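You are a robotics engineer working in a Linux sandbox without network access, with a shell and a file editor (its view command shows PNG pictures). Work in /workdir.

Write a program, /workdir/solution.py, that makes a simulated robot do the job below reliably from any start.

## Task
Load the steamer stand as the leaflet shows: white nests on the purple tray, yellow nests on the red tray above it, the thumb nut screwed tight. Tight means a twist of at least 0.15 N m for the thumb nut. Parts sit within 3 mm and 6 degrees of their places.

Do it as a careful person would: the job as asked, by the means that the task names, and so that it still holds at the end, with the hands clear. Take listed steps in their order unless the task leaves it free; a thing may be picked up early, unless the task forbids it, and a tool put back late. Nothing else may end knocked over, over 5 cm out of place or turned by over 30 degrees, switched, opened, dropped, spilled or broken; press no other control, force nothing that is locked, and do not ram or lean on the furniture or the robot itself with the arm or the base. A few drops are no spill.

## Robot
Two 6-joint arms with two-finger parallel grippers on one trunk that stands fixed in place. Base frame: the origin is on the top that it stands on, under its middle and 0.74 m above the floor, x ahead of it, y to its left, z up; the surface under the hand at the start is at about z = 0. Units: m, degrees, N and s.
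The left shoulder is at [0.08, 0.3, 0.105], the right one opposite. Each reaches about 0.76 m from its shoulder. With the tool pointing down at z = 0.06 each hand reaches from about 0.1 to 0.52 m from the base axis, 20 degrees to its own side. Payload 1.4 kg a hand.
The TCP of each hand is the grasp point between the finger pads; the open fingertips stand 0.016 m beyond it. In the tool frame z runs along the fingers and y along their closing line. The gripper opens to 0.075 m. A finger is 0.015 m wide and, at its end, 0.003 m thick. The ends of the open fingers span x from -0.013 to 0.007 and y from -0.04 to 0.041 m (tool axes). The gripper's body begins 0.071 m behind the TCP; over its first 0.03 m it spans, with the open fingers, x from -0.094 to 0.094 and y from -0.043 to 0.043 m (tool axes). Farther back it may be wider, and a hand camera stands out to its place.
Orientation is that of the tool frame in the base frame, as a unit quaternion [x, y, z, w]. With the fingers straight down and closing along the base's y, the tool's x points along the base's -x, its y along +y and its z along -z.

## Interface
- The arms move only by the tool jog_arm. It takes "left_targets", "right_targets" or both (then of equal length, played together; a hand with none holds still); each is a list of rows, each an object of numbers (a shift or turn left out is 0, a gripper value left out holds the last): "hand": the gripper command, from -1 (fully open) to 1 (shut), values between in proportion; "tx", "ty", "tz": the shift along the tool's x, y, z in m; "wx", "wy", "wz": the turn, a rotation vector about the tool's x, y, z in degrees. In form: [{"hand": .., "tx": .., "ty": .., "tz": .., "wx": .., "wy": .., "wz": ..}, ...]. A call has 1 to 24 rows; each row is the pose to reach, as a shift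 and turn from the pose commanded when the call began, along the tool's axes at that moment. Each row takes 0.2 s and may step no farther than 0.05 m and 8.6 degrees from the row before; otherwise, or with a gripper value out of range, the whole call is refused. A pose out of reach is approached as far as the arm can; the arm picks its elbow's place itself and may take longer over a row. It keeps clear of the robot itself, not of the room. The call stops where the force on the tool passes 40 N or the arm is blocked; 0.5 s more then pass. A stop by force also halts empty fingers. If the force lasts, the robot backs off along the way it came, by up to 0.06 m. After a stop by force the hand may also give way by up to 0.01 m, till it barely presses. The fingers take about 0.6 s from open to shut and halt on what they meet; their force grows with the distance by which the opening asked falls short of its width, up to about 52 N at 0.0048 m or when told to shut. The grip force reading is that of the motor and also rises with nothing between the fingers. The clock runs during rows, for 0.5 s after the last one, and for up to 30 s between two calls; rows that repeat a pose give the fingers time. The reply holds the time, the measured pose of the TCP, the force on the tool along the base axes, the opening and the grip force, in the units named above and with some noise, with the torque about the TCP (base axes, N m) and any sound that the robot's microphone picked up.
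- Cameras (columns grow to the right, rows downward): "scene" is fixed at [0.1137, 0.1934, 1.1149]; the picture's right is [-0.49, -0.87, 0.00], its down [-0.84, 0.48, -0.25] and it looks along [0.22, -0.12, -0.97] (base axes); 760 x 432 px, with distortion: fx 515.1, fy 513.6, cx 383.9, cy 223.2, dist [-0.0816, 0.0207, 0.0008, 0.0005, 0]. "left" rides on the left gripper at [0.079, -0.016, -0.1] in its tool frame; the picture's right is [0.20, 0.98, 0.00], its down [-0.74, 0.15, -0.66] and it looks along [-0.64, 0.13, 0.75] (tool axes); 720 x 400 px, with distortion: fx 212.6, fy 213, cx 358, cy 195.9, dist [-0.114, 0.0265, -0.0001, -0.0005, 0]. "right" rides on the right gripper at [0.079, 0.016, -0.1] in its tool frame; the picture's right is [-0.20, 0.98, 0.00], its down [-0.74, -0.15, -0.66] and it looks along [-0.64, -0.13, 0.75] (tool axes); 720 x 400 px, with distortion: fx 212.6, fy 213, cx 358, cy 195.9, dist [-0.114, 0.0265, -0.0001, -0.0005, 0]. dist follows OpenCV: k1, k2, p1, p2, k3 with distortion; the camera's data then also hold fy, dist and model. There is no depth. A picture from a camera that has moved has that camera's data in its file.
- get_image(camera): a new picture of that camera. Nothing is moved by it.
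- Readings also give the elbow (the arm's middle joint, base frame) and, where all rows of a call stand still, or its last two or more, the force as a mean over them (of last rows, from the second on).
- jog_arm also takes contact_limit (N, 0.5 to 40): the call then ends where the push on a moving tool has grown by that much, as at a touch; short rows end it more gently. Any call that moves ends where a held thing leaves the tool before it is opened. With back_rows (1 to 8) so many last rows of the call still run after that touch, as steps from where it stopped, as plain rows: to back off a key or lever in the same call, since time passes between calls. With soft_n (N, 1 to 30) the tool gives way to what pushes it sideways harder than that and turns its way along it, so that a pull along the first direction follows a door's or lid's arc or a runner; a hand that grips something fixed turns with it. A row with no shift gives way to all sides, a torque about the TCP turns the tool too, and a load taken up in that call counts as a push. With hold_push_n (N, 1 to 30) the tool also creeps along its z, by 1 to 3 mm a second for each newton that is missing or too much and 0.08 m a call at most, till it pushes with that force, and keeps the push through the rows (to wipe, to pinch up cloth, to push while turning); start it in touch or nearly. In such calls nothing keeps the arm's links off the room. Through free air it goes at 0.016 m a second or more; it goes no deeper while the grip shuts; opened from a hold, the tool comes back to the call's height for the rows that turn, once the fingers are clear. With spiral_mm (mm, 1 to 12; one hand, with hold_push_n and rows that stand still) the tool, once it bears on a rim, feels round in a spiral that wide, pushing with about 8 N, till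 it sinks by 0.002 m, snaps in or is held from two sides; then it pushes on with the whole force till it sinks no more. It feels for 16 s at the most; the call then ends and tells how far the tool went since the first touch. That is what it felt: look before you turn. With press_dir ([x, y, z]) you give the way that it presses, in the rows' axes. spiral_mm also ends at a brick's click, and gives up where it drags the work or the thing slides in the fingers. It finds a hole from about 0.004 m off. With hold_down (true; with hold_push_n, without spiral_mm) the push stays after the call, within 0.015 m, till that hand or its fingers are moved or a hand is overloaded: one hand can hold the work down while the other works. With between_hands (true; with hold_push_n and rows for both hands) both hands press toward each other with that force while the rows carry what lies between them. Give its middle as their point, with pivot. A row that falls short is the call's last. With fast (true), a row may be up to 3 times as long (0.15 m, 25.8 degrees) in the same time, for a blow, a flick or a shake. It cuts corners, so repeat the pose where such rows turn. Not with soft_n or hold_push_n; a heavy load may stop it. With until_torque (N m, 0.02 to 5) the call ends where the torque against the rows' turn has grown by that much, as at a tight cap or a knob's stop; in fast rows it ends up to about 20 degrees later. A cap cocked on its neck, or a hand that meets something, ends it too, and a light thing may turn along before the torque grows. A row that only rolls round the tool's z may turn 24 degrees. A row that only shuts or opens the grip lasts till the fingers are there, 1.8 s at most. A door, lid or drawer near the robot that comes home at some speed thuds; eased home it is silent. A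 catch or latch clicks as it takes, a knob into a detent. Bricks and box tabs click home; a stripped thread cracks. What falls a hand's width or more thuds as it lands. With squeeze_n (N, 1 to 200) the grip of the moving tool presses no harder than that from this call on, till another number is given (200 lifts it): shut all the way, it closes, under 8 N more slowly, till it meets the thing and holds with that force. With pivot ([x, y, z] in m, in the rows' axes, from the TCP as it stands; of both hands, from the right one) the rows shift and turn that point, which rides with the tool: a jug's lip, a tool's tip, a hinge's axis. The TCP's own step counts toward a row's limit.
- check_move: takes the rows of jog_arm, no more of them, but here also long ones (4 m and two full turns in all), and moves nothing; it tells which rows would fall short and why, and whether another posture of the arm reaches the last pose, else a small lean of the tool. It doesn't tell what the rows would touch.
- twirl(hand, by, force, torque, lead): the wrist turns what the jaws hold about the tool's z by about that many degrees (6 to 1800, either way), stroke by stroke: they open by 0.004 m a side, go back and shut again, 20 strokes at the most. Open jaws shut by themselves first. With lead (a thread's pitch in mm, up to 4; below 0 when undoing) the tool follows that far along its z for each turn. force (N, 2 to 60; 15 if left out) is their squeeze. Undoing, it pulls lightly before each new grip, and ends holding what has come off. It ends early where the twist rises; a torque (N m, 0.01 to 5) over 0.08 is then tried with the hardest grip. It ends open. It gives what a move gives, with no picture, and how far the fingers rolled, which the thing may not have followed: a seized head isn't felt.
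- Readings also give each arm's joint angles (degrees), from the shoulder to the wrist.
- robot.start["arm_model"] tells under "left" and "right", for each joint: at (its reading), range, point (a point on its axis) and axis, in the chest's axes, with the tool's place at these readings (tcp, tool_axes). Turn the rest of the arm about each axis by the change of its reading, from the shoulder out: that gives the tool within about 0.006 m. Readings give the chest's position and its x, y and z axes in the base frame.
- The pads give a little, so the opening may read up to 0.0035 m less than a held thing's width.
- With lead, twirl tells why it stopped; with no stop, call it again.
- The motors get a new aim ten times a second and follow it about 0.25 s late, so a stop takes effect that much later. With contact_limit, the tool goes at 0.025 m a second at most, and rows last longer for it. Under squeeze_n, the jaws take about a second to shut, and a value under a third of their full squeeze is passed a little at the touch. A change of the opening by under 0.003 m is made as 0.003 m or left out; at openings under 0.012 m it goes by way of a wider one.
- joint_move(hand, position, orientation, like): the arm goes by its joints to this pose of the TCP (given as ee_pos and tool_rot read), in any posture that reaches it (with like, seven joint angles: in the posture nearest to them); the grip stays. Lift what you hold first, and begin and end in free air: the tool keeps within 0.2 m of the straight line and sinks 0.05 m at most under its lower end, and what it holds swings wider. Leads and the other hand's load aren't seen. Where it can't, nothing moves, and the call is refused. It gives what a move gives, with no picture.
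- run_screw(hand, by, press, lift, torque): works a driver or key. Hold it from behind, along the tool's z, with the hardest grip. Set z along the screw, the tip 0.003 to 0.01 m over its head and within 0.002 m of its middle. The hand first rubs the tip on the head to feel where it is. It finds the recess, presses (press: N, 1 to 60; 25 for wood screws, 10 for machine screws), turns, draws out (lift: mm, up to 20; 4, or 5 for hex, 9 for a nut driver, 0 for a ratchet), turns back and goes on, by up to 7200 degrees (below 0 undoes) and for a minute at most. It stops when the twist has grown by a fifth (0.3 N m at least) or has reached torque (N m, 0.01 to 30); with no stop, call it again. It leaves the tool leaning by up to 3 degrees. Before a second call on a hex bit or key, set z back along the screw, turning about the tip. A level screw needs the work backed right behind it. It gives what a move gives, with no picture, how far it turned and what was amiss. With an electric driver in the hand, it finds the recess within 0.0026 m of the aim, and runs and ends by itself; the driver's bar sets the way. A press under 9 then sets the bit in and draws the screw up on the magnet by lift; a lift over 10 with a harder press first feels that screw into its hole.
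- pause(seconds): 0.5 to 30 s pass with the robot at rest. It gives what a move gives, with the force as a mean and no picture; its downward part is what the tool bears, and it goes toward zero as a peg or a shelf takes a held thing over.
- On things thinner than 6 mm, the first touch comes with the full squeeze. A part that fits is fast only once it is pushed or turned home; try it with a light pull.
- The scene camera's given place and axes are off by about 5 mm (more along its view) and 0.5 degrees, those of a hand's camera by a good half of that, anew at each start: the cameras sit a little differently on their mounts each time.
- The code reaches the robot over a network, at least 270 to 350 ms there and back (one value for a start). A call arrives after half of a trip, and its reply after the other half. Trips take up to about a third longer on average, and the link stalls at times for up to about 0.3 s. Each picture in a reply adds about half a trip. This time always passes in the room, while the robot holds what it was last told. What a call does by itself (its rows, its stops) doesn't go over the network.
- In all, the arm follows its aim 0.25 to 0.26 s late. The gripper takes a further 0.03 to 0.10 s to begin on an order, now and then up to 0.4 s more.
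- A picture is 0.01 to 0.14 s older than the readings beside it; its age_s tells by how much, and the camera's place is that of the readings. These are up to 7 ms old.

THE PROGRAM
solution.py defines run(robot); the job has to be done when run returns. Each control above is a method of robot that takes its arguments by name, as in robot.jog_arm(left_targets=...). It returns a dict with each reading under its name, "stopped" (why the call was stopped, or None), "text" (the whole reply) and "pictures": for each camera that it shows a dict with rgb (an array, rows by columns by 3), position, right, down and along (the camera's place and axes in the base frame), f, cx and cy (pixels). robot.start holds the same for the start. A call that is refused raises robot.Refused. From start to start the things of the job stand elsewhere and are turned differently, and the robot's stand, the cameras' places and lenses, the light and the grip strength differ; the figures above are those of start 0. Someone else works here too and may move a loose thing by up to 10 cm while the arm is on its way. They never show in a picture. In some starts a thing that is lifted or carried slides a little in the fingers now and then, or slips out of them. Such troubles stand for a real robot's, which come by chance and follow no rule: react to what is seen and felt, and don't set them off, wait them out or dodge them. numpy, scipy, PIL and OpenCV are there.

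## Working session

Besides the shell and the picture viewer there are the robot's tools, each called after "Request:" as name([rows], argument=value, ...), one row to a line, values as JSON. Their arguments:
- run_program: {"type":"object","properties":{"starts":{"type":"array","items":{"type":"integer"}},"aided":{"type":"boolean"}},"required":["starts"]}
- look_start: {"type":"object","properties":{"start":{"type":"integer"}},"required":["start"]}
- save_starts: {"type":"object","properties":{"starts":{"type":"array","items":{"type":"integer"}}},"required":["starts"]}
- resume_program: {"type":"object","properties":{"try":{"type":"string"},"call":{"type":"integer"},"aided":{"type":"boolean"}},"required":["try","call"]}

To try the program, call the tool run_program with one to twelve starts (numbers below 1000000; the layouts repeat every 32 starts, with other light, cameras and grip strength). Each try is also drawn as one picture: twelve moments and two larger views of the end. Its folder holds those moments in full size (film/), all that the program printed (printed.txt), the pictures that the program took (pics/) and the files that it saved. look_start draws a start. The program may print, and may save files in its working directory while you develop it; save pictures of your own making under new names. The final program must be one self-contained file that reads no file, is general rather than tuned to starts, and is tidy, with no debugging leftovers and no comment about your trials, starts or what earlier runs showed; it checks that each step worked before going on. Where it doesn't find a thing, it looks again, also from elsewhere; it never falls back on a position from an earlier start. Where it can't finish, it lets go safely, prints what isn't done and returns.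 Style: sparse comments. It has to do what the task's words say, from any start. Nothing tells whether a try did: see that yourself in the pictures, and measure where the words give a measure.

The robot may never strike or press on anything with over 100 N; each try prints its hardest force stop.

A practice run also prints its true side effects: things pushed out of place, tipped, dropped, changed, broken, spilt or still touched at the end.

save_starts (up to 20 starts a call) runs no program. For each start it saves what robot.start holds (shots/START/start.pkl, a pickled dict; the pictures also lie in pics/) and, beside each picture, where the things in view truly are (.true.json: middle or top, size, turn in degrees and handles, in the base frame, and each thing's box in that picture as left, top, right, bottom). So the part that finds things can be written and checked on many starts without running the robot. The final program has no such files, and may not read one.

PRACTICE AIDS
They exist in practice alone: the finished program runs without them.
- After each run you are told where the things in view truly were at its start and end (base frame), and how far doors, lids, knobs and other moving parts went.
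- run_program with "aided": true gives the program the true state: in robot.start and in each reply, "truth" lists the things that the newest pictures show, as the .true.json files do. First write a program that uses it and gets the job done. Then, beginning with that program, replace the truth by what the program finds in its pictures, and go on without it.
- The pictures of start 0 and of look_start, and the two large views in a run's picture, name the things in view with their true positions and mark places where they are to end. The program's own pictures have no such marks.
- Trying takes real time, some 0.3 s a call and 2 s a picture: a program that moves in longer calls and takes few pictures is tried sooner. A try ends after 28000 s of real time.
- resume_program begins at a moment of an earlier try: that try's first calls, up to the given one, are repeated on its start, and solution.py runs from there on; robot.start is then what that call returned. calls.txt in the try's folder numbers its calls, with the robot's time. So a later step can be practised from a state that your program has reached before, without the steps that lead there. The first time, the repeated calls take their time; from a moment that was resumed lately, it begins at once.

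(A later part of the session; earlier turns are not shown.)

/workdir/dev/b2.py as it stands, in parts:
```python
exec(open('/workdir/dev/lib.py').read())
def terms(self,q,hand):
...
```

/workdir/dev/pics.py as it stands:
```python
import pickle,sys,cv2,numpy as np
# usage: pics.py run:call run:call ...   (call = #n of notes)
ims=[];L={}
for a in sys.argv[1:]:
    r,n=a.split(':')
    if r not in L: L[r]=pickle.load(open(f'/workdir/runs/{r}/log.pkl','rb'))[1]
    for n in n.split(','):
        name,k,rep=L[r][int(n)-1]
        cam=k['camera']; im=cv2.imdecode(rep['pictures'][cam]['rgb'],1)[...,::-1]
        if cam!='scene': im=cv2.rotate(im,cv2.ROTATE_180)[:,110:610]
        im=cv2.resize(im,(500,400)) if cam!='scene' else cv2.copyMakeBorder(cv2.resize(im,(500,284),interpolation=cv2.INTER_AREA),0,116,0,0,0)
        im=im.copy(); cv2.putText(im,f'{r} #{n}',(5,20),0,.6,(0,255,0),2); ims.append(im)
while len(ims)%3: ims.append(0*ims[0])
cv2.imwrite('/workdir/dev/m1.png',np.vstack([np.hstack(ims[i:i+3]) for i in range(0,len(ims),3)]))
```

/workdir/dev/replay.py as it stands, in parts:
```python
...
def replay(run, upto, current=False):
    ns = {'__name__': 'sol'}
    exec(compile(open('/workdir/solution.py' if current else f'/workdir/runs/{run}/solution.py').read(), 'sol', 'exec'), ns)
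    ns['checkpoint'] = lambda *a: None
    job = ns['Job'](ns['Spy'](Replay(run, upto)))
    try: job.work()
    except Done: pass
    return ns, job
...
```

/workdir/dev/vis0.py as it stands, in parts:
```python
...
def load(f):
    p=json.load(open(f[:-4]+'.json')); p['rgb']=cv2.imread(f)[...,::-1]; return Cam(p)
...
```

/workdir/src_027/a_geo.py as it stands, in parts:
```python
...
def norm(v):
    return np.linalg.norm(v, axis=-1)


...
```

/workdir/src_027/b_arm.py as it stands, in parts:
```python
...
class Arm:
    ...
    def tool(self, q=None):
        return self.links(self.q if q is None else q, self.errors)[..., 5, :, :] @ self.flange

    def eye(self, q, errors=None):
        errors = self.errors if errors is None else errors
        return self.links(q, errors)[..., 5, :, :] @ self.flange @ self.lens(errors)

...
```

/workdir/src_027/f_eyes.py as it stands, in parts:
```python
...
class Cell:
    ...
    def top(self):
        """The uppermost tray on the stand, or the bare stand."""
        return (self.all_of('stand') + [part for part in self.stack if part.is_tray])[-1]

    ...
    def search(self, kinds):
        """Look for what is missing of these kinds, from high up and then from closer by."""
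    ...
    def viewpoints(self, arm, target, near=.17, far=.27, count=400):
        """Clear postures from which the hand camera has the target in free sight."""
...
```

```bash
cd /workdir && sed -n 17,177p runs/029_start226/notes.txt | grep -v "travel\|find \|match" | sed 's/TRUE \[[^]]*\]//' | cut -c1-170 | head -75; grep -n misses runs/029_start226/notes.txt | cut -c1-400
```

```text
 101.1 #47 measured right red off 2.9 from 0.37 mark 0  err [-4.7   0.91 -0.01] yaw -173/9 tilt 0
 101.1 #47 measured right red off 14.5 from 0.38 mark 0  err [-9.77 10.95 -0.  ] yaw -173/8 tilt 0
 101.1 #47 measured left purple off 7.5 from 0.35 mark 1  err [-7.46  2.03 -0.01] yaw 1/1 tilt 0
 101.1 #47 measured right red off 7.1 from 0.40 mark 0  err [-1.83  5.09 -0.01] yaw -173/7 tilt 0
 101.1 #47 measured right red off 1.5 from 0.44 mark 0  err [-2.02  5.05 -0.01] yaw -173/7 tilt 0
 101.1 #47 measured right red off 1.0 from 0.47 mark 0  err [-2.31  3.6  -0.01] yaw -173/7 tilt 0
 101.1 #47 measured left purple off 12.4 from 0.53 mark 1  err [-17.93  -1.18  -0.  ] yaw 1/0 tilt 0
 101.1 #47 measured right stand off 25.1 from 0.38 mark 2  err [-2.15  3.68 -0.02] yaw -54/0 tilt 0
 101.1 #47 measured left stand off 22.6 from 0.47 mark 2  err [-8.38  4.56 -0.02] yaw -54/0 tilt 0
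 123.0 #52 measured left purple off 1.7 from 0.25 mark 1  err [-15.85  12.33  -0.01] yaw 1/2 tilt 0
 130.3 #55 measured left red off 55.1 from 0.30 mark 0  err [ 0.33 30.66  0.  ] yaw -176/6 tilt 0
 140.4 #59 measured left purple off 8.4 from 0.21 mark 1  err [-21.07  32.43   0.  ] yaw 1/3 tilt 0
 146.3 #62 measured left purple off 1.5 from 0.26 mark 1  err [-20.98  33.02   0.03] yaw 1/3 tilt 0
 153.4 #65 measured left red off 1.7 from 0.27 mark 0  err [-0.18 31.69 -0.05] yaw -176/6 tilt 0
 160.2 #68 measured left purple off 1.5 from 0.27 mark 1  err [-22.88  33.25   0.12] yaw 1/3 tilt 0
 175.3 #73 measured right red off 47.5 from 0.24 mark 3  err [ -3.99 -15.18   0.12] yaw -176/5 tilt 0
 190.3 #80 measured right purple off 52.7 from 0.16 mark 4  err [ -8.31 -19.05   0.03] yaw 1/1 tilt 0
 196.0 #83 measured right purple off 1.3 from 0.20 mark 4  err [ -6.52 -20.22   0.01] yaw 1/1 tilt 0
 207.0 #87 measured right red off 2.6 from 0.23 mark 3  err [ -3.17 -20.36   0.24] yaw -176/4 tilt 0
 212.2 #90 measured right red off 1.2 from 0.20 mark 3  err [ -4.21 -20.71   0.25] yaw -176/4 tilt 0
 217.3 #93 measured right red off 0.8 from 0.21 mark 3  err [ -3.67 -20.65   0.27] yaw -176/4 tilt 0
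 305.0 #135 measured right red off 0.3 from 0.36 mark 3  err [ -3.69 -20.67   0.27] yaw -176/4 tilt 0
 305.0 #135 measured left purple off 56.9 from 0.37 mark 5  err [-23.4   33.16  -0.03] yaw 1/3 tilt 0
 305.0 #135 measured right red off 0.1 from 0.37 mark 3  err [ -3.69 -20.67   0.26] yaw -176/4 tilt 0
 305.0 #135 measured right red off 0.9 from 0.42 mark 3  err [ -3.77 -20.66   0.25] yaw -176/4 tilt 0
 305.0 #135 measured right red off 0.3 from 0.44 mark 3  err [ -3.82 -20.64   0.24] yaw -176/4 tilt 0
 305.0 #135 measured left purple off 2.5 from 0.45 mark 5  err [-22.48  33.21   0.01] yaw 1/3 tilt 0
 305.0 #135 measured left purple off 0.5 from 0.43 mark 5  err [-22.42  33.35  -0.06] yaw 1/3 tilt 0
 305.0 #135 measured right red off 1.2 from 0.51 mark 3  err [ -3.81 -20.83   0.22] yaw -176/4 tilt 0
 305.0 #135 measured left purple off 4.3 from 0.52 mark 5  err [-21.95  33.29  -0.04] yaw 1/3 tilt 0
 305.0 #135 measured right stand off 0.7 from 0.37 mark 2  err [ -2.8  -20.41  -0.13] yaw -54/0 tilt 0
 305.0 #135 measured right stand off 0.8 from 0.45 mark 2  err [ -2.84 -20.55  -0.15] yaw -54/0 tilt 0
 305.0 #135 misses 6 [ 0.3  0.4  0.6  0.3  0.6  0.8  1.8  0.2 45.6  0.2  0.4  0.4  0.   0.2  0.2  0.1  0.1  0.1  0.   0.6  0.3  0.3  0.5  0.1  0.4  0.5  1.2  0.9  1.6  1.
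 305.0 #135 CHECKPOINT 00 after call 135
176: 305.0 #135 misses 6 [ 0.3  0.4  0.6  0.3  0.6  0.8  1.8  0.2 45.6  0.2  0.4  0.4  0.   0.2  0.2  0.1  0.1  0.1  0.   0.6  0.3  0.3  0.5  0.1  0.4  0.5  1.2  0.9  1.6  1.9  0.5  0.5]
```

```bash
cd /workdir && python - <<'E'
import glob,re,numpy as np
for d in sorted(glob.glob('runs/02[679]_*')):
    t=open(d+'/notes.txt').read()
    out=[]
    for m in re.finditer(r'misses (\d+) \[([^\]]*)\]',t):
        a=np.sort(np.array(m[2].split(),float)); out.append((int(m[1]),len(a),a[-3:].tolist()))
    print(d[5:],out)
E
```

```text
026_start10 [(3, 32, [0.8, 0.8, 1.2])]
026_start110 [(3, 24, [0.7, 1.1, 1.2])]
026_start112 [(3, 29, [1.8, 2.2, 2.2])]
026_start120 [(3, 36, [1.5, 2.0, 2.1])]
026_start147 [(3, 36, [1.5, 1.8, 1.8])]
026_start150 [(3, 35, [0.9, 0.9, 1.1])]
026_start153 [(3, 33, [0.9, 0.9, 0.9])]
026_start23 [(3, 33, [1.2, 1.5, 1.7])]
026_start28 [(3, 33, [1.4, 1.4, 1.7])]
026_start4 [(3, 30, [1.3, 1.5, 2.2])]
026_start5 [(4, 31, [1.8, 2.0, 2.1])]
026_start6 [(3, 28, [1.9, 2.3, 2.3])]
027_start192 [(3, 33, [0.9, 1.1, 1.1])]
027_start193 [(3, 39, [1.1, 1.4, 1.5])]
027_start195 [(3, 34, [1.9, 2.1, 3.2])]
027_start199 [(3, 36, [1.6, 1.6, 1.9])]
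027_start200 [(3, 35, [1.3, 1.3, 1.5])]
027_start201 [(4, 30, [1.2, 1.2, 1.4])]
027_start203 [(3, 38, [1.0, 1.7, 2.2])]
027_start204 [(3, 36, [1.1, 1.1, 1.4])]
027_start207 [(3, 36, [1.9, 1.9, 2.5])]
027_start210 [(3, 34, [1.0, 1.6, 1.8])]
027_start212 [(3, 40, [1.0, 1.0, 1.5])]
027_start223 [(3, 36, [1.3, 1.6, 1.6])]
029_start226 [(6, 32, [1.8, 1.9, 45.6])]
029_start233 [(3, 30, [1.0, 1.2, 1.4])]
029_start237 [(3, 29, [1.1, 1.2, 1.5])]
029_start240 [(3, 29, [1.5, 1.6, 2.0])]
029_start241 [(3, 35, [1.7, 1.8, 2.1])]
029_start245 [(3, 32, [1.5, 2.0, 2.3])]
029_start246 [(3, 35, [0.9, 1.0, 1.1])]
029_start248 [(3, 35, [1.0, 1.6, 2.9])]
029_start250 [(3, 40, [1.4, 1.4, 1.5])]
029_start251 [(3, 40, [1.0, 1.1, 1.7])]
029_start253 [(3, 34, [1.1, 1.4, 2.2])]
029_start254 [(3, 36, [1.7, 1.8, 1.9])]
```

```bash
cd /workdir && cat > dev/b5.py <<'E'
import pickle,glob,sys,numpy as np,re
# jumps of things that the robot did not hold
for d in sorted(sum((glob.glob('/workdir/runs/%s_*'%r) for r in sys.argv[1:]),[])):
    try: st,L=pickle.load(open(d+'/log.pkl','rb'))
    except Exception: continue
    last={};out=[];t=0
    for i,(n,k,r) in enumerate(L):
        t=r.get('t',t)
        for x in r.get('truth') or []:
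            for key in('steamer stand','purple l','red l','thumb'):
                if x['name'].startswith(key):
                    c=np.array(x['centre']); p=last.get(key)
                    if p is not None and abs(p[0][2]-c[2])<.002 and c[2]<.08 and (key=='steamer stand' or c[2]<.026) and np.linalg.norm(c-p[0])>.008: out.append('%s #%d-%d t%.0f %.0fmm'%(key,p[1],i+1,t,np.linalg.norm(c-p[0])*1000))
                    last[key]=c,i+1
    N=open(d+'/notes.txt').read()
    mv=[m for m in re.findall(r'(#\d+) measured \w+ (white|yellow) off (\d\d+)\.\d',N) if int(m[2])>24]
    if out or mv: print(d[14:],out,mv)
E
python dev/b5.py 020 026 027 029; sed -n 184,197p runs/029_start245/notes.txt | cut -c1-150
```

```text
020_start0 ['purple l #8-9 t26 93mm'] [('#115', 'white', '80'), ('#140', 'white', '60'), ('#180', 'white', '91')]
020_start5 ['red l #29-30 t71 88mm', 'steamer stand #120-121 t266 17mm'] []
026_start110 [] [('#235', 'white', '98')]
026_start120 [] [('#248', 'white', '73')]
026_start5 ['purple l #49-50 t121 94mm'] []
027_start199 [] [('#210', 'white', '58')]
027_start200 [] [('#227', 'white', '56')]
027_start201 ['red l #69-70 t166 89mm'] []
029_start226 ['red l #52-53 t129 53mm'] []
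029_start240 [] [('#397', 'yellow', '98')]
029_start241 [] [('#212', 'white', '94')]
029_start246 ['purple l #171-172 t373 9mm'] [('#270', 'white', '54')]
029_start253 [] [('#285', 'white', '71')]
029_start254 [] [('#271', 'white', '69')]
 316.6 #142 travel left 60 gap 35.7
 320.6 #144 travel left 18 gap 35.6
 323.3 #146 match left purple 184 224 [0.62 0.99 0.6 ] [ 0.14 -0.06  0.02] True
 323.3 #146 measured left purple off 1.2 from 0.17 mark 0 TRUE [0.201, 0.067, 0.025] err [-3.91  8.39  0.15] yaw -121/60 tilt 0
 325.8 #148 match left purple 207 257 [ 0.6   0.35 -0.08] [ 0.04 -0.09  0.13] True
 325.8 #148 measured left purple off 0.7 from 0.16 mark 0 TRUE [0.201, 0.067, 0.025] err [-3.93  8.36  0.13] yaw -121/60 tilt 0
 328.3 #150 match left purple 207 275 [0.02 0.33 0.15] [-0.   -0.06 -0.04] True
 328.3 #150 measured left purple off 0.3 from 0.15 mark 0 TRUE [0.201, 0.067, 0.025] err [-3.95  8.37  0.14] yaw -121/60 tilt 0
 328.3 #150    settle [-0.02 -0.32  0.43  0.02 -0.1   0.01]
 332.0 #151 gripped purple width 26.2 27.1
 334.2 #153 hold purple [209, 77, 20] 274 [ 0.   -0.75  0.31] [-0.1  -0.06  0.19]
 334.2 #153    held TRUE [0.203, 0.066, 0.062] err [-5.11  8.12  0.11] yaw -121/60 tilt 0 lean 0.1 pad [ 0.01  0.65 41.4 ]
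 334.2 #153 travel left 92 gap 20.1
 340.4 #154 TROUBLE the stand is not to be seen ['    ~~~~~~~~~~~~~~^^^^^^^^^^^', '    self.watch(self.other(arm), seat.base)', '  File "solution.py",
```

```bash
cd /workdir && cat > /tmp/r.py <<'E'
import sys; sys.path.insert(0,'/workdir/dev')
from replay import *
import time; t=time.time()
ns,job=replay('029_start245',154)
print(time.time()-t)
ns['checkpoint']=None
g=ns; arm=job.arms['right']; st=job.top()
print(job.arms['left'].load, st.place, job.arms['left'].tool()[:3,3])
for near,far in((.26,.42),(.2,.3),(.15,.25),(.3,.5)):
    for cnt in(400,3000):
        q=job.viewpoints(arm,st.place+.02*g['UP'],near,far,cnt); print(near,far,cnt,len(q), arm.eye(q)[:,:3,3].round(2)[:3].tolist() if len(q) else '')
E
python /tmp/r.py; grep -n "travel\|TROUBLE\|measured\|match" runs/029_start251/notes.txt | sed 's/TRUE \[[^]]*\]//' | grep -B8 TROUBLE | cut -c1-170;  grep -n "chosen\|travel\|TROUBLE\|measured\|match" runs/029_start254/notes.txt | sed 's/TRUE \[[^]]*\]//' | grep -B12 TROUBLE | cut -c1-170
```

```text
the stand is not to be seen
20.07514524459839
<sol.Part object at 0x7f82973e4350> [ 0.21 -0.19 -0.  ] [ 0.21 -0.18  0.21]
0.26 0.42 400 0 
0.26 0.42 3000 0 
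0.2 0.3 400 0 
0.2 0.3 3000 0 
0.15 0.25 400 0 
0.15 0.25 3000 0 
0.3 0.5 400 0 
0.3 0.5 3000 0 
241: 401.6 #183 match right purple 150 174 [0.73 0.26 0.63] [-0.    0.05  0.06] True
242: 401.6 #183 measured right purple off 0.8 from 0.23 mark 4  err [9.2  0.92 0.06] yaw -100/-10 tilt 0
246: 401.6 #183 travel right 179 gap 18.4
247: 413.2 #185 travel left 90 gap 17.6
248: 418.2 #187 match left white 29 77 [ 1.94  4.11 -1.06] [0.16 0.59 0.  ] False
249: 418.2 #187 match left white 28 81 [ 0.09 -0.77  2.21] [ 0.16  0.27 -0.  ] False
250: 418.2 #187 travel left 16 gap 29.7
251: 421.0 #189 match left white 36 90 [ 3.44 -0.83 -0.68] [-0.13  0.6   0.  ] False
252: 421.0 #189 TROUBLE the white nest is not to be seen ['    ~~~~~~~~~~~~~^^^^^^^^^^^^^^^^^^^^^^^^^^^^^^^^^^^^^^^^^', '    return self.confirm(arm, part, .02)', '  File
534: 838.9 #399 measured right red off 0.2 from 0.23 mark 19  err [ 1.93 -6.11  0.37] yaw -89/89 tilt 1
535: 838.9 #399 travel right 12 gap 11.0
536: 842.0 #401 match right red 63 72 [ 0.5  -0.36  0.05] [-0.4  -0.39 -0.05] True
537: 842.0 #401 measured right red off 0.6 from 0.21 mark 19  err [ 2.07 -5.83  0.37] yaw -89/89 tilt 1
540: 844.9 #403 match right red 55 72 [ 0.11 -0.51  0.29] [-0.34 -0.52  0.14] True
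541: 844.9 #403 measured right red off 0.5 from 0.20 mark 19  err [ 2.26 -5.63  0.45] yaw -89/89 tilt 1
549: 857.0 #410 match right red 82 90 [-0.29 -0.51  0.27] [-0.86 -0.36 -0.19] True
550: 857.0 #410 measured right red off 0.6 from 0.21 mark 19  err [ 3.43 -5.56  0.49] yaw -89/89 tilt 1
554: 857.0 #410 chosen yellow right tilt 35 cost 3.1 [0.47 0.01 0.  ] -> [0.33 0.17 0.09]
555: 857.0 #410 travel right 59 gap 16.0
556: 863.9 #412 travel right 11 gap 32.6
557: 866.8 #414 match right yellow 82 90 [ 0.38 -1.58  1.22] [-1.92 -0.58  0.  ] True
558: 866.8 #414 TROUBLE the yellow nest is not to be seen ['    ~~~~~~~~~~~~~^^^^^^^^^^^^^^^^^^^^^^^^^^^^^^^^^^^^^^^^^', '    return self.confirm(arm, part, .02)', '  Fil
```

```bash
cd /workdir && grep -v "find \|settle" runs/029_start240/notes.txt | sed 's/TRUE //' | grep -B48 TROUBLE | cut -c1-190
```

```text
 881.2 #427 measured right yellow off 1.3 from 0.19 mark 20 [0.619, -0.393, 0.009] err [-11.72 -11.57  -0.17] yaw -132/-0 tilt 0
 883.8 #429 match right yellow 76 90 [-0.04 -0.07  3.04] [ 0.01 -0.02  0.  ] True
 883.8 #429 measured right yellow off 0.1 from 0.16 mark 20 [0.619, -0.393, 0.009] err [-11.9  -11.56  -0.04] yaw -132/-0 tilt 0
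 886.0 #431 match right yellow 84 90 [-0.33  0.11  2.21] [ 0.31  0.3  -0.  ] True
 886.0 #431 measured right yellow off 0.3 from 0.15 mark 20 [0.619, -0.393, 0.009] err [-12.09 -11.5    0.1 ] yaw -132/-0 tilt 0
 893.1 #434 gripped yellow width 54.9 6.4
 893.1 #435 hold yellow [48] 73 [-1.55  0.03  0.01] [-0.   -0.02  0.  ]
 893.1 #435    held [0.618, -0.392, 0.009] err [-12.22 -13.52  -0.98] yaw -132/-130 tilt 0 lean 0.2 pad [ 9.38 -0.03 16.77]
 895.7 #437 hold yellow [58, 59, 59] 74 [-0.16 -0.39  2.94] [-0.01 -0.12 -0.  ]
 895.7 #437    held [0.616, -0.391, 0.041] err [-12.2  -13.82   2.17] yaw -132/-130 tilt 1 lean 0.6 pad [ 9.56  0.36 13.81]
 895.7 #437 travel right 72 gap 8.0
 901.4 #439 match right red 106 119 [-0.6  -0.38 -0.38] [ 0.36 -0.03 -0.08] True
 901.4 #439 measured right red off 0.7 from 0.23 mark 23 [0.322, -0.115, 0.107] err [-4.47 -3.95 -0.12] yaw -81/97 tilt 0
 901.4 #439 travel right 13 gap 19.9
 904.3 #441 match right red 58 63 [0.24 0.63 0.89] [0.28 0.37 0.02] True
 904.3 #441 measured right red off 0.7 from 0.19 mark 23 [0.322, -0.115, 0.107] err [-4.84 -3.85 -0.06] yaw -81/97 tilt 0
 904.3 #441 hold yellow [68, 68, 68] 73 [0.14 0.45 1.31] [0.02 0.14 0.  ]
 904.3 #441    held [0.331, -0.174, 0.123] err [-6.27 -4.26  3.84] yaw -80/-78 tilt 0 lean 0.3 pad [ 9.28 -0.09 12.38]
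 907.0 #443 match right red 61 69 [0.01 0.03 0.89] [0.03 0.27 0.01] True
 907.0 #443 measured right red off 0.0 from 0.17 mark 23 [0.322, -0.115, 0.107] err [-4.96 -3.87  0.08] yaw -81/97 tilt 0
 907.0 #443 hold yellow [68, 69, 69] 73 [-0.15  0.49  0.85] [ 0.   -0.16  0.  ]
 907.0 #443    held [0.331, -0.175, 0.102] err [-6.88 -3.75  4.99] yaw -80/-78 tilt 3 lean 2.7 pad [ 9.41 -0.57 11.47]
 918.6 #448 lowered [0.31 4.01 4.17] [-1.1, -0.6, 2.6]
 920.7 #450 match right red 60 66 [0.06 0.97 0.58] [ 0.29  0.18 -0.31] True
 920.7 #450 measured right red off 1.0 from 0.17 mark 23 [0.322, -0.115, 0.107] err [-5.19 -3.9   0.12] yaw -81/97 tilt 0
 920.7 #450 hold yellow [67, 68, 68] 73 [0.02 0.01 0.63] [ 0.02 -0.02 -0.  ]
 920.7 #450    held [0.33, -0.175, 0.101] err [-6.29 -3.51  5.07] yaw -80/-78 tilt 4 lean 2.6 pad [ 9.38 -0.59 10.84]
 934.1 #456 lowered [0.22 3.89 4.41] [-3.3, -0.8, 1.6]
 936.0 #458 match right red 58 67 [0.48 0.34 0.89] [0.08 0.35 0.17] True
 936.0 #458 measured right red off 0.6 from 0.17 mark 23 [0.322, -0.114, 0.107] err [-5.34 -4.87  0.21] yaw -81/97 tilt 0
 936.0 #458 hold yellow [71, 71, 71] 74 [ 0.04 -0.04  0.61] [-0.02  0.01  0.  ]
 936.0 #458    held [0.329, -0.174, 0.102] err [-6.53 -3.95  5.52] yaw -80/-78 tilt 3 lean 2.6 pad [ 9.3  -0.55 10.19]
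 949.0 #464 lowered [-1.6   4.08  4.73] [-0.7, -2.2, 2.6]
 951.1 #466 match right red 60 75 [0.41 0.45 0.8 ] [ 0.07  0.14 -1.5 ] True
 951.1 #466 measured right red off 0.6 from 0.17 mark 23 [0.322, -0.115, 0.107] err [-5.41 -3.85  0.23] yaw -83/97 tilt 0
 951.1 #466 hold yellow [62, 62, 63] 74 [ 0.15 -0.17  0.02] [ 0.01  0.12 -0.  ]
 951.1 #466    held [0.331, -0.177, 0.102] err [-7.09 -3.58  4.51] yaw -81/-78 tilt 4 lean 2.3 pad [ 9.16 -0.37 10.23]
 964.4 #472 lowered [-1.75  3.82  4.67] [-1.0, -0.6, 2.7]
 966.4 #474 match right red 56 63 [0.93 0.49 0.29] [ 0.1   0.22 -1.47] True
 966.4 #474 measured right red off 1.1 from 0.17 mark 23 [0.322, -0.115, 0.107] err [-5.49 -3.82  0.25] yaw -83/97 tilt 0
 966.4 #474 hold yellow [66, 66, 66] 72 [ 0.12  0.01 -0.03] [0.03 0.13 0.  ]
 966.4 #474    held [0.332, -0.172, 0.103] err [-6.82 -3.61  4.21] yaw -81/-78 tilt 4 lean 2.6 pad [ 9.01 -0.38 10.29]
 979.6 #480 lowered [0.57 3.77 4.04] [-2.7, -0.7, 1.3]
 981.7 #482 match right red 57 66 [0.56 0.57 0.28] [ 0.33  0.23 -0.06] True
 981.7 #482 measured right red off 0.8 from 0.17 mark 23 [0.322, -0.114, 0.107] err [-5.62 -4.8   0.27] yaw -81/97 tilt 0
 981.7 #482 hold yellow [66, 65, 63] 72 [-0.01 -0.    0.2 ] [ 0.  0. -0.]
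 981.7 #482    held [0.328, -0.176, 0.103] err [-7.16 -3.17  4.39] yaw -81/-78 tilt 3 lean 2.8 pad [ 8.98 -0.37 10.05]
 995.0 #488 lowered [-2.5   3.73  4.3 ] [-0.6, -1.6, 2.9]
 995.0 #488 TROUBLE the yellow nest does not go into its ring ['    ~~~~~~~~~~^^', '    put(arm, seat)', '  File "solution.py", line 1687, in seat_nest']
```

```bash
cd /workdir && cat > dev/b6.py <<'E'
import glob,re,sys,numpy as np,collections
rows=[]
for r in sys.argv[1:]:
  for d in sorted(glob.glob('/workdir/runs/%s_*'%r)):
    cur=None
    for l in open(d+'/notes.txt').read().splitlines():
        m=re.search(r'chosen (\w+) (\w+) tilt (-?\d+)',l)
        if m: cur=dict(run=d[-12:],kind=m[1],tilt=int(m[3]),at=l.split()[1],est=[],true=[],z=[]); rows.append(cur)
        if 'lowered' in l or 'on stud' in l: cur=None
        m=re.search(r'held TRUE \[(.*?)\] err \[(.*?)\].* pad \[(.*?)\]',l)
        if m and cur:
            e=np.array(m[2].split(),float); p=np.array(m[3].split(),float)
            cur['est'].append(p[2]); cur['true'].append(p[2]+e[2])
for k in('white','yellow','nut','purple','red'):
    R=[c for c in rows if c['kind']==k and len(c['est'])>1]
    for lo,hi in((-40,0),(0,20),(20,60)):
        S=[c for c in R if lo<=c['tilt']<hi]
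        if not S: continue
        err=np.array([c['true'][-1]-c['est'][-1] for c in S]); fix=np.array([c['true'][-1]-c['est'][0] for c in S])
        print(k,(lo,hi),len(S),'fit err',np.percentile(err,[0,10,50,90,100]).round(1),'fixed err',np.percentile(fix,[0,10,50,90,100]).round(1))
    for c in R:
        if abs(c['true'][-1]-c['est'][0])>2 or abs(c['true'][-1]-c['est'][-1])>2: print('    ',c['run'],c['at'],c['tilt'],np.round(c['est'],1),np.round(c['true'],1))
E
python dev/b6.py 027 029
```

```text
white (-40, 0) 9 fit err [-0.8 -0.7  0.1  1.7  3.9] fixed err [-0.8 -0.4 -0.2  0.7  1.4]
white (0, 20) 52 fit err [-1.7 -0.6  0.1  0.8  1.5] fixed err [-0.9 -0.4  0.1  0.9  2.5]
white (20, 60) 29 fit err [-2.2 -0.8 -0.2  0.2  0.5] fixed err [-1.  -0.6  0.1  0.4  0.7]
     027_start201 #276 50 [15.7 15.6 18.2 18.4] [15.9 16.3 15.3 16.2]
     029_start246 #298 -5 [15.6 11.5 11.6 11.4] [15.7 15.8 15.6 15.3]
     029_start254 #272 10 [15.2 16.4 16.5 16.2] [15.3 16.9 16.7 17.7]
yellow (-40, 0) 5 fit err [0.3 0.4 0.5 3.2 5. ] fixed err [-0.3 -0.2 -0.   0.4  0.5]
yellow (0, 20) 37 fit err [-1.5 -0.8 -0.3  0.6  1. ] fixed err [-1.4 -0.8  0.   0.8  4.1]
yellow (20, 60) 53 fit err [-2.4 -1.8 -0.6 -0.1  1.3] fixed err [-2.7 -1.5 -0.4  0.9  9.2]
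     027_start192 #496 35 [14.4 14.5 22.4 22.4] [15.4 15.6 21.7 21.5]
     027_start201 #445 15 [15.4 19.8 19.9 20. ] [15.6 19.1 19.  19.4]
     027_start207 #408 30 [13.8 13.8 13.8 13.9] [12.6 12.8 11.6 11.5]
     027_start207 #437 40 [16.2 15.8 16.  15.8] [15.1 15.  14.4 13.9]
     027_start212 #420 35 [16.3 16.2 16.2 16. ] [15.8 16.5 14.2 13.6]
     029_start240 #422 -30 [16.8 13.8 12.4 11.5] [15.8 16.  16.2 16.5]
     029_start241 #324 20 [14.2 14.2 23.9 23.9] [14.4 14.5 23.2 23.4]
nut (-40, 0) 2 fit err [0.2 0.3 0.8 1.2 1.3] fixed err [-0.1  0.   0.4  0.8  0.9]
nut (0, 20) 22 fit err [-0.8 -0.6  0.2  0.6  0.9] fixed err [-0.8 -0.5  0.2  0.8  1.9]
nut (20, 60) 7 fit err [-1.2 -1.  -0.4 -0.1  0.2] fixed err [-1.2 -0.9 -0.2  0.1  0.3]
purple (20, 60) 36 fit err [-0.5 -0.1  0.5  0.8  1.6] fixed err [-0.6 -0.1  0.4  1.1  6.2]
     027_start204 #181 35 [41.4 47.2 47.2] [41.7 48.  47.6]
red (0, 20) 6 fit err [-0.1 -0.1  0.4  0.4  0.4] fixed err [ 0.   0.   0.4  5.5 10.5]
red (20, 60) 16 fit err [-0.4 -0.2  0.4  0.9  1. ] fixed err [-0.3 -0.2  0.5  0.9  1.1]
     029_start240 #304 15 [42.2 52.4 52.4] [42.9 52.8 52.7]
```

```bash
cd /workdir && grep -n "chosen white" runs/029_start251/notes.txt | head -3; grep -n "find white" runs/029_start251/notes.txt | grep "#13" | cut -c1-150 | head -8; grep -n "chosen yellow\|TROUBLE" runs/027_start195/notes.txt | head -3 | cut -c1-150; python dev/pics.py 029_start251:187,189 027_start195:156,158 029_start226:140,190
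```

```text
245: 401.6 #183 chosen white left tilt 10 cost 0.4 [0.42 0.   0.  ] -> [ 0.27 -0.05  0.04]
312: 503.1 #230 chosen white left tilt 10 cost 0.7 [0.44 0.21 0.  ] -> [ 0.27 -0.05  0.04]
347: 557.0 #255 chosen white left tilt 10 cost 0.8 [0.42 0.   0.  ] -> [ 0.33 -0.01  0.04]
151: 298.9 #133 find white 0.98 True TRUE [0.442, 0.096, 0.009] err [8. 3. 0.] yaw 136/0 tilt 0
152: 298.9 #133 find white 0.96 True TRUE [0.41, 0.001, 0.009] err [7. 2. 0.] yaw 83/0 tilt 0
153: 298.9 #133 find white 0.94 True TRUE [0.431, 0.208, 0.009] err [10.  2.  0.] yaw 162/0 tilt 0
154: 298.9 #133 find white 0.91 True TRUE [0.563, 0.257, 0.009] err [7. 1. 0.] yaw 157/0 tilt 0
155: 298.9 #133 find white 0.67 False TRUE [0.41, 0.001, 0.009] err [ 136. -211.    0.] yaw 83/0 tilt 0
156: 298.9 #133 find white 0.63 False TRUE [0.563, 0.257, 0.009] err [-23. -89.   0.] yaw 157/0 tilt 0
157: 298.9 #133 find white 0.57 False TRUE [0.41, 0.001, 0.009] err [130. -52.   0.] yaw 83/0 tilt 0
158: 298.9 #133 find white 0.56 False TRUE [0.41, 0.001, 0.009] err [ 136. -112.    0.] yaw 83/0 tilt 0
164: 309.6 #134 chosen yellow left tilt 25 cost 1.3 [0.51 0.02 0.  ] -> [0.38 0.41 0.  ]
190: 362.9 #158 TROUBLE the yellow nest is not to be seen ['    ~~~~~~~~~~~~~^^^^^^^^^^^', '    self.confirm(arm, part, .02)', '  File "solution.py", 
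565: 885.1 #421 chosen yellow left tilt 15 cost 0.3 [0.38 0.41 0.  ] -> [0.41 0.08 0.09]Traceback (most recent call last):
  File "/workdir/dev/pics.py", line 9, in <module>
    cam=k['camera']; im=cv2.imdecode(rep['pictures'][cam]['rgb'],1)[...,::-1]
        ~^^^^^^^^^^
KeyError: 'camera'
```

View /workdir/dev/m1.png

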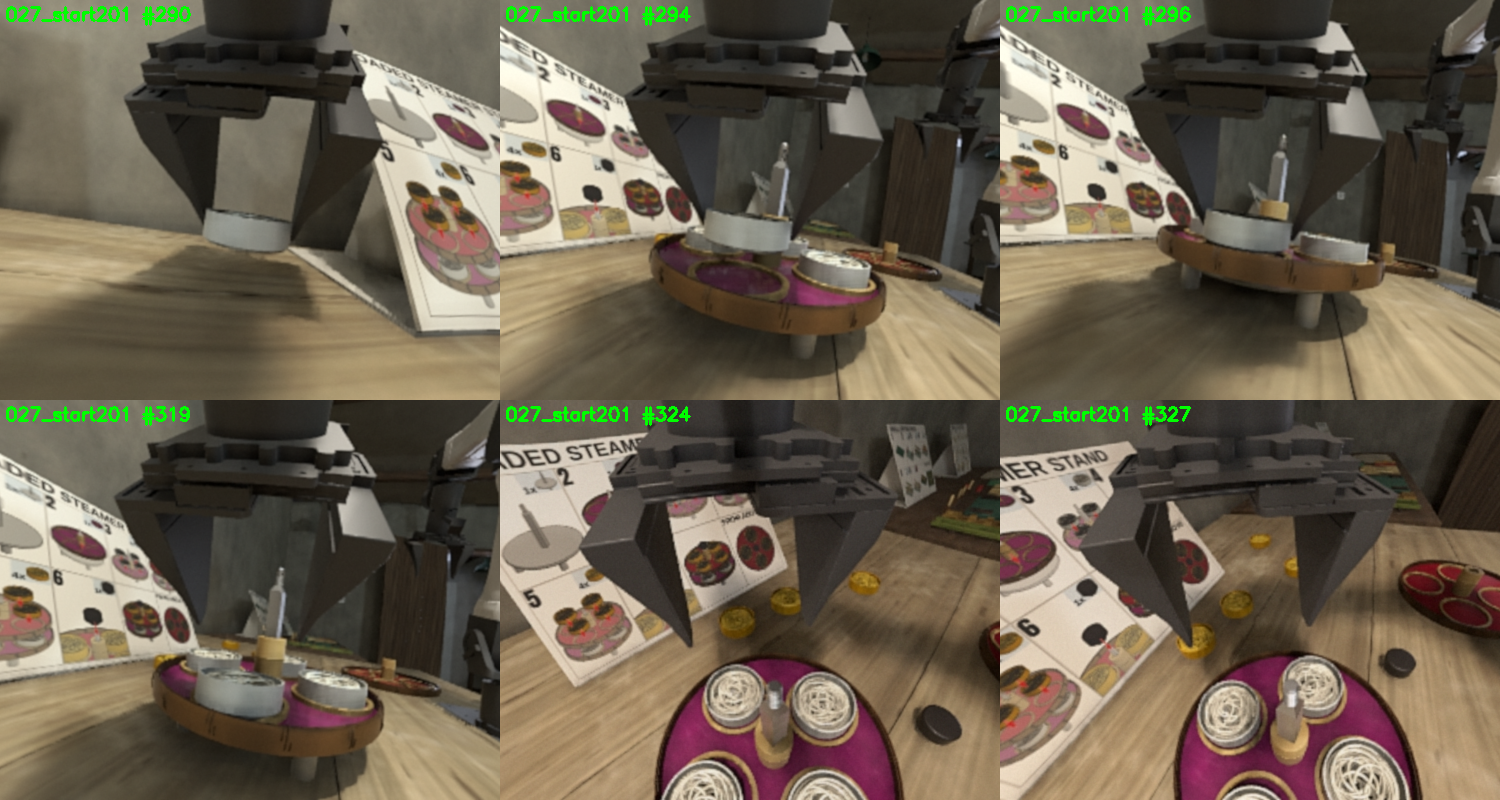

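```bash
cd /workdir && sed -n 183,190p runs/027_start195/notes.txt | cut -c1-200; python dev/pics.py 029_start251:187,189 027_start195:158 029_start226:140,190 029_start245:139
```

```text
 348.1 #151 hold yellow [67, 67, 17] 72 [ 0.03 -0.19 -0.48] [-0.01  0.25 -0.  ]
 348.1 #151    held TRUE [0.505, 0.017, 0.043] err [1.68 8.02 0.33] yaw 91/-1 tilt 0 lean 0.6 pad [ 1.53 -0.55 15.81]
 348.1 #151 travel left 80 gap 13.2
 354.0 #153 hold yellow [61, 61, 6] 71 [ 0.02  0.15 -0.05] [ 0.03  0.25 -0.  ]
 354.0 #153    held TRUE [0.383, 0.402, 0.049] err [-4.85  5.17  0.42] yaw 112/20 tilt 0 lean 0.8 pad [ 1.44 -0.69 15.87]
 359.4 #155 lowered [-3.35 -0.97  0.95] [-1.0, -0.3, 0.1]
 362.9 #158 match left yellow 86 90 [-2.53 -0.86  2.  ] [ 0.77  2.19 -0.  ] True
 362.9 #158 TROUBLE the yellow nest is not to be seen ['    ~~~~~~~~~~~~~^^^^^^^^^^^', '    self.confirm(arm, part, .02)', '  File "solution.py", line 1536, in confirm']
```

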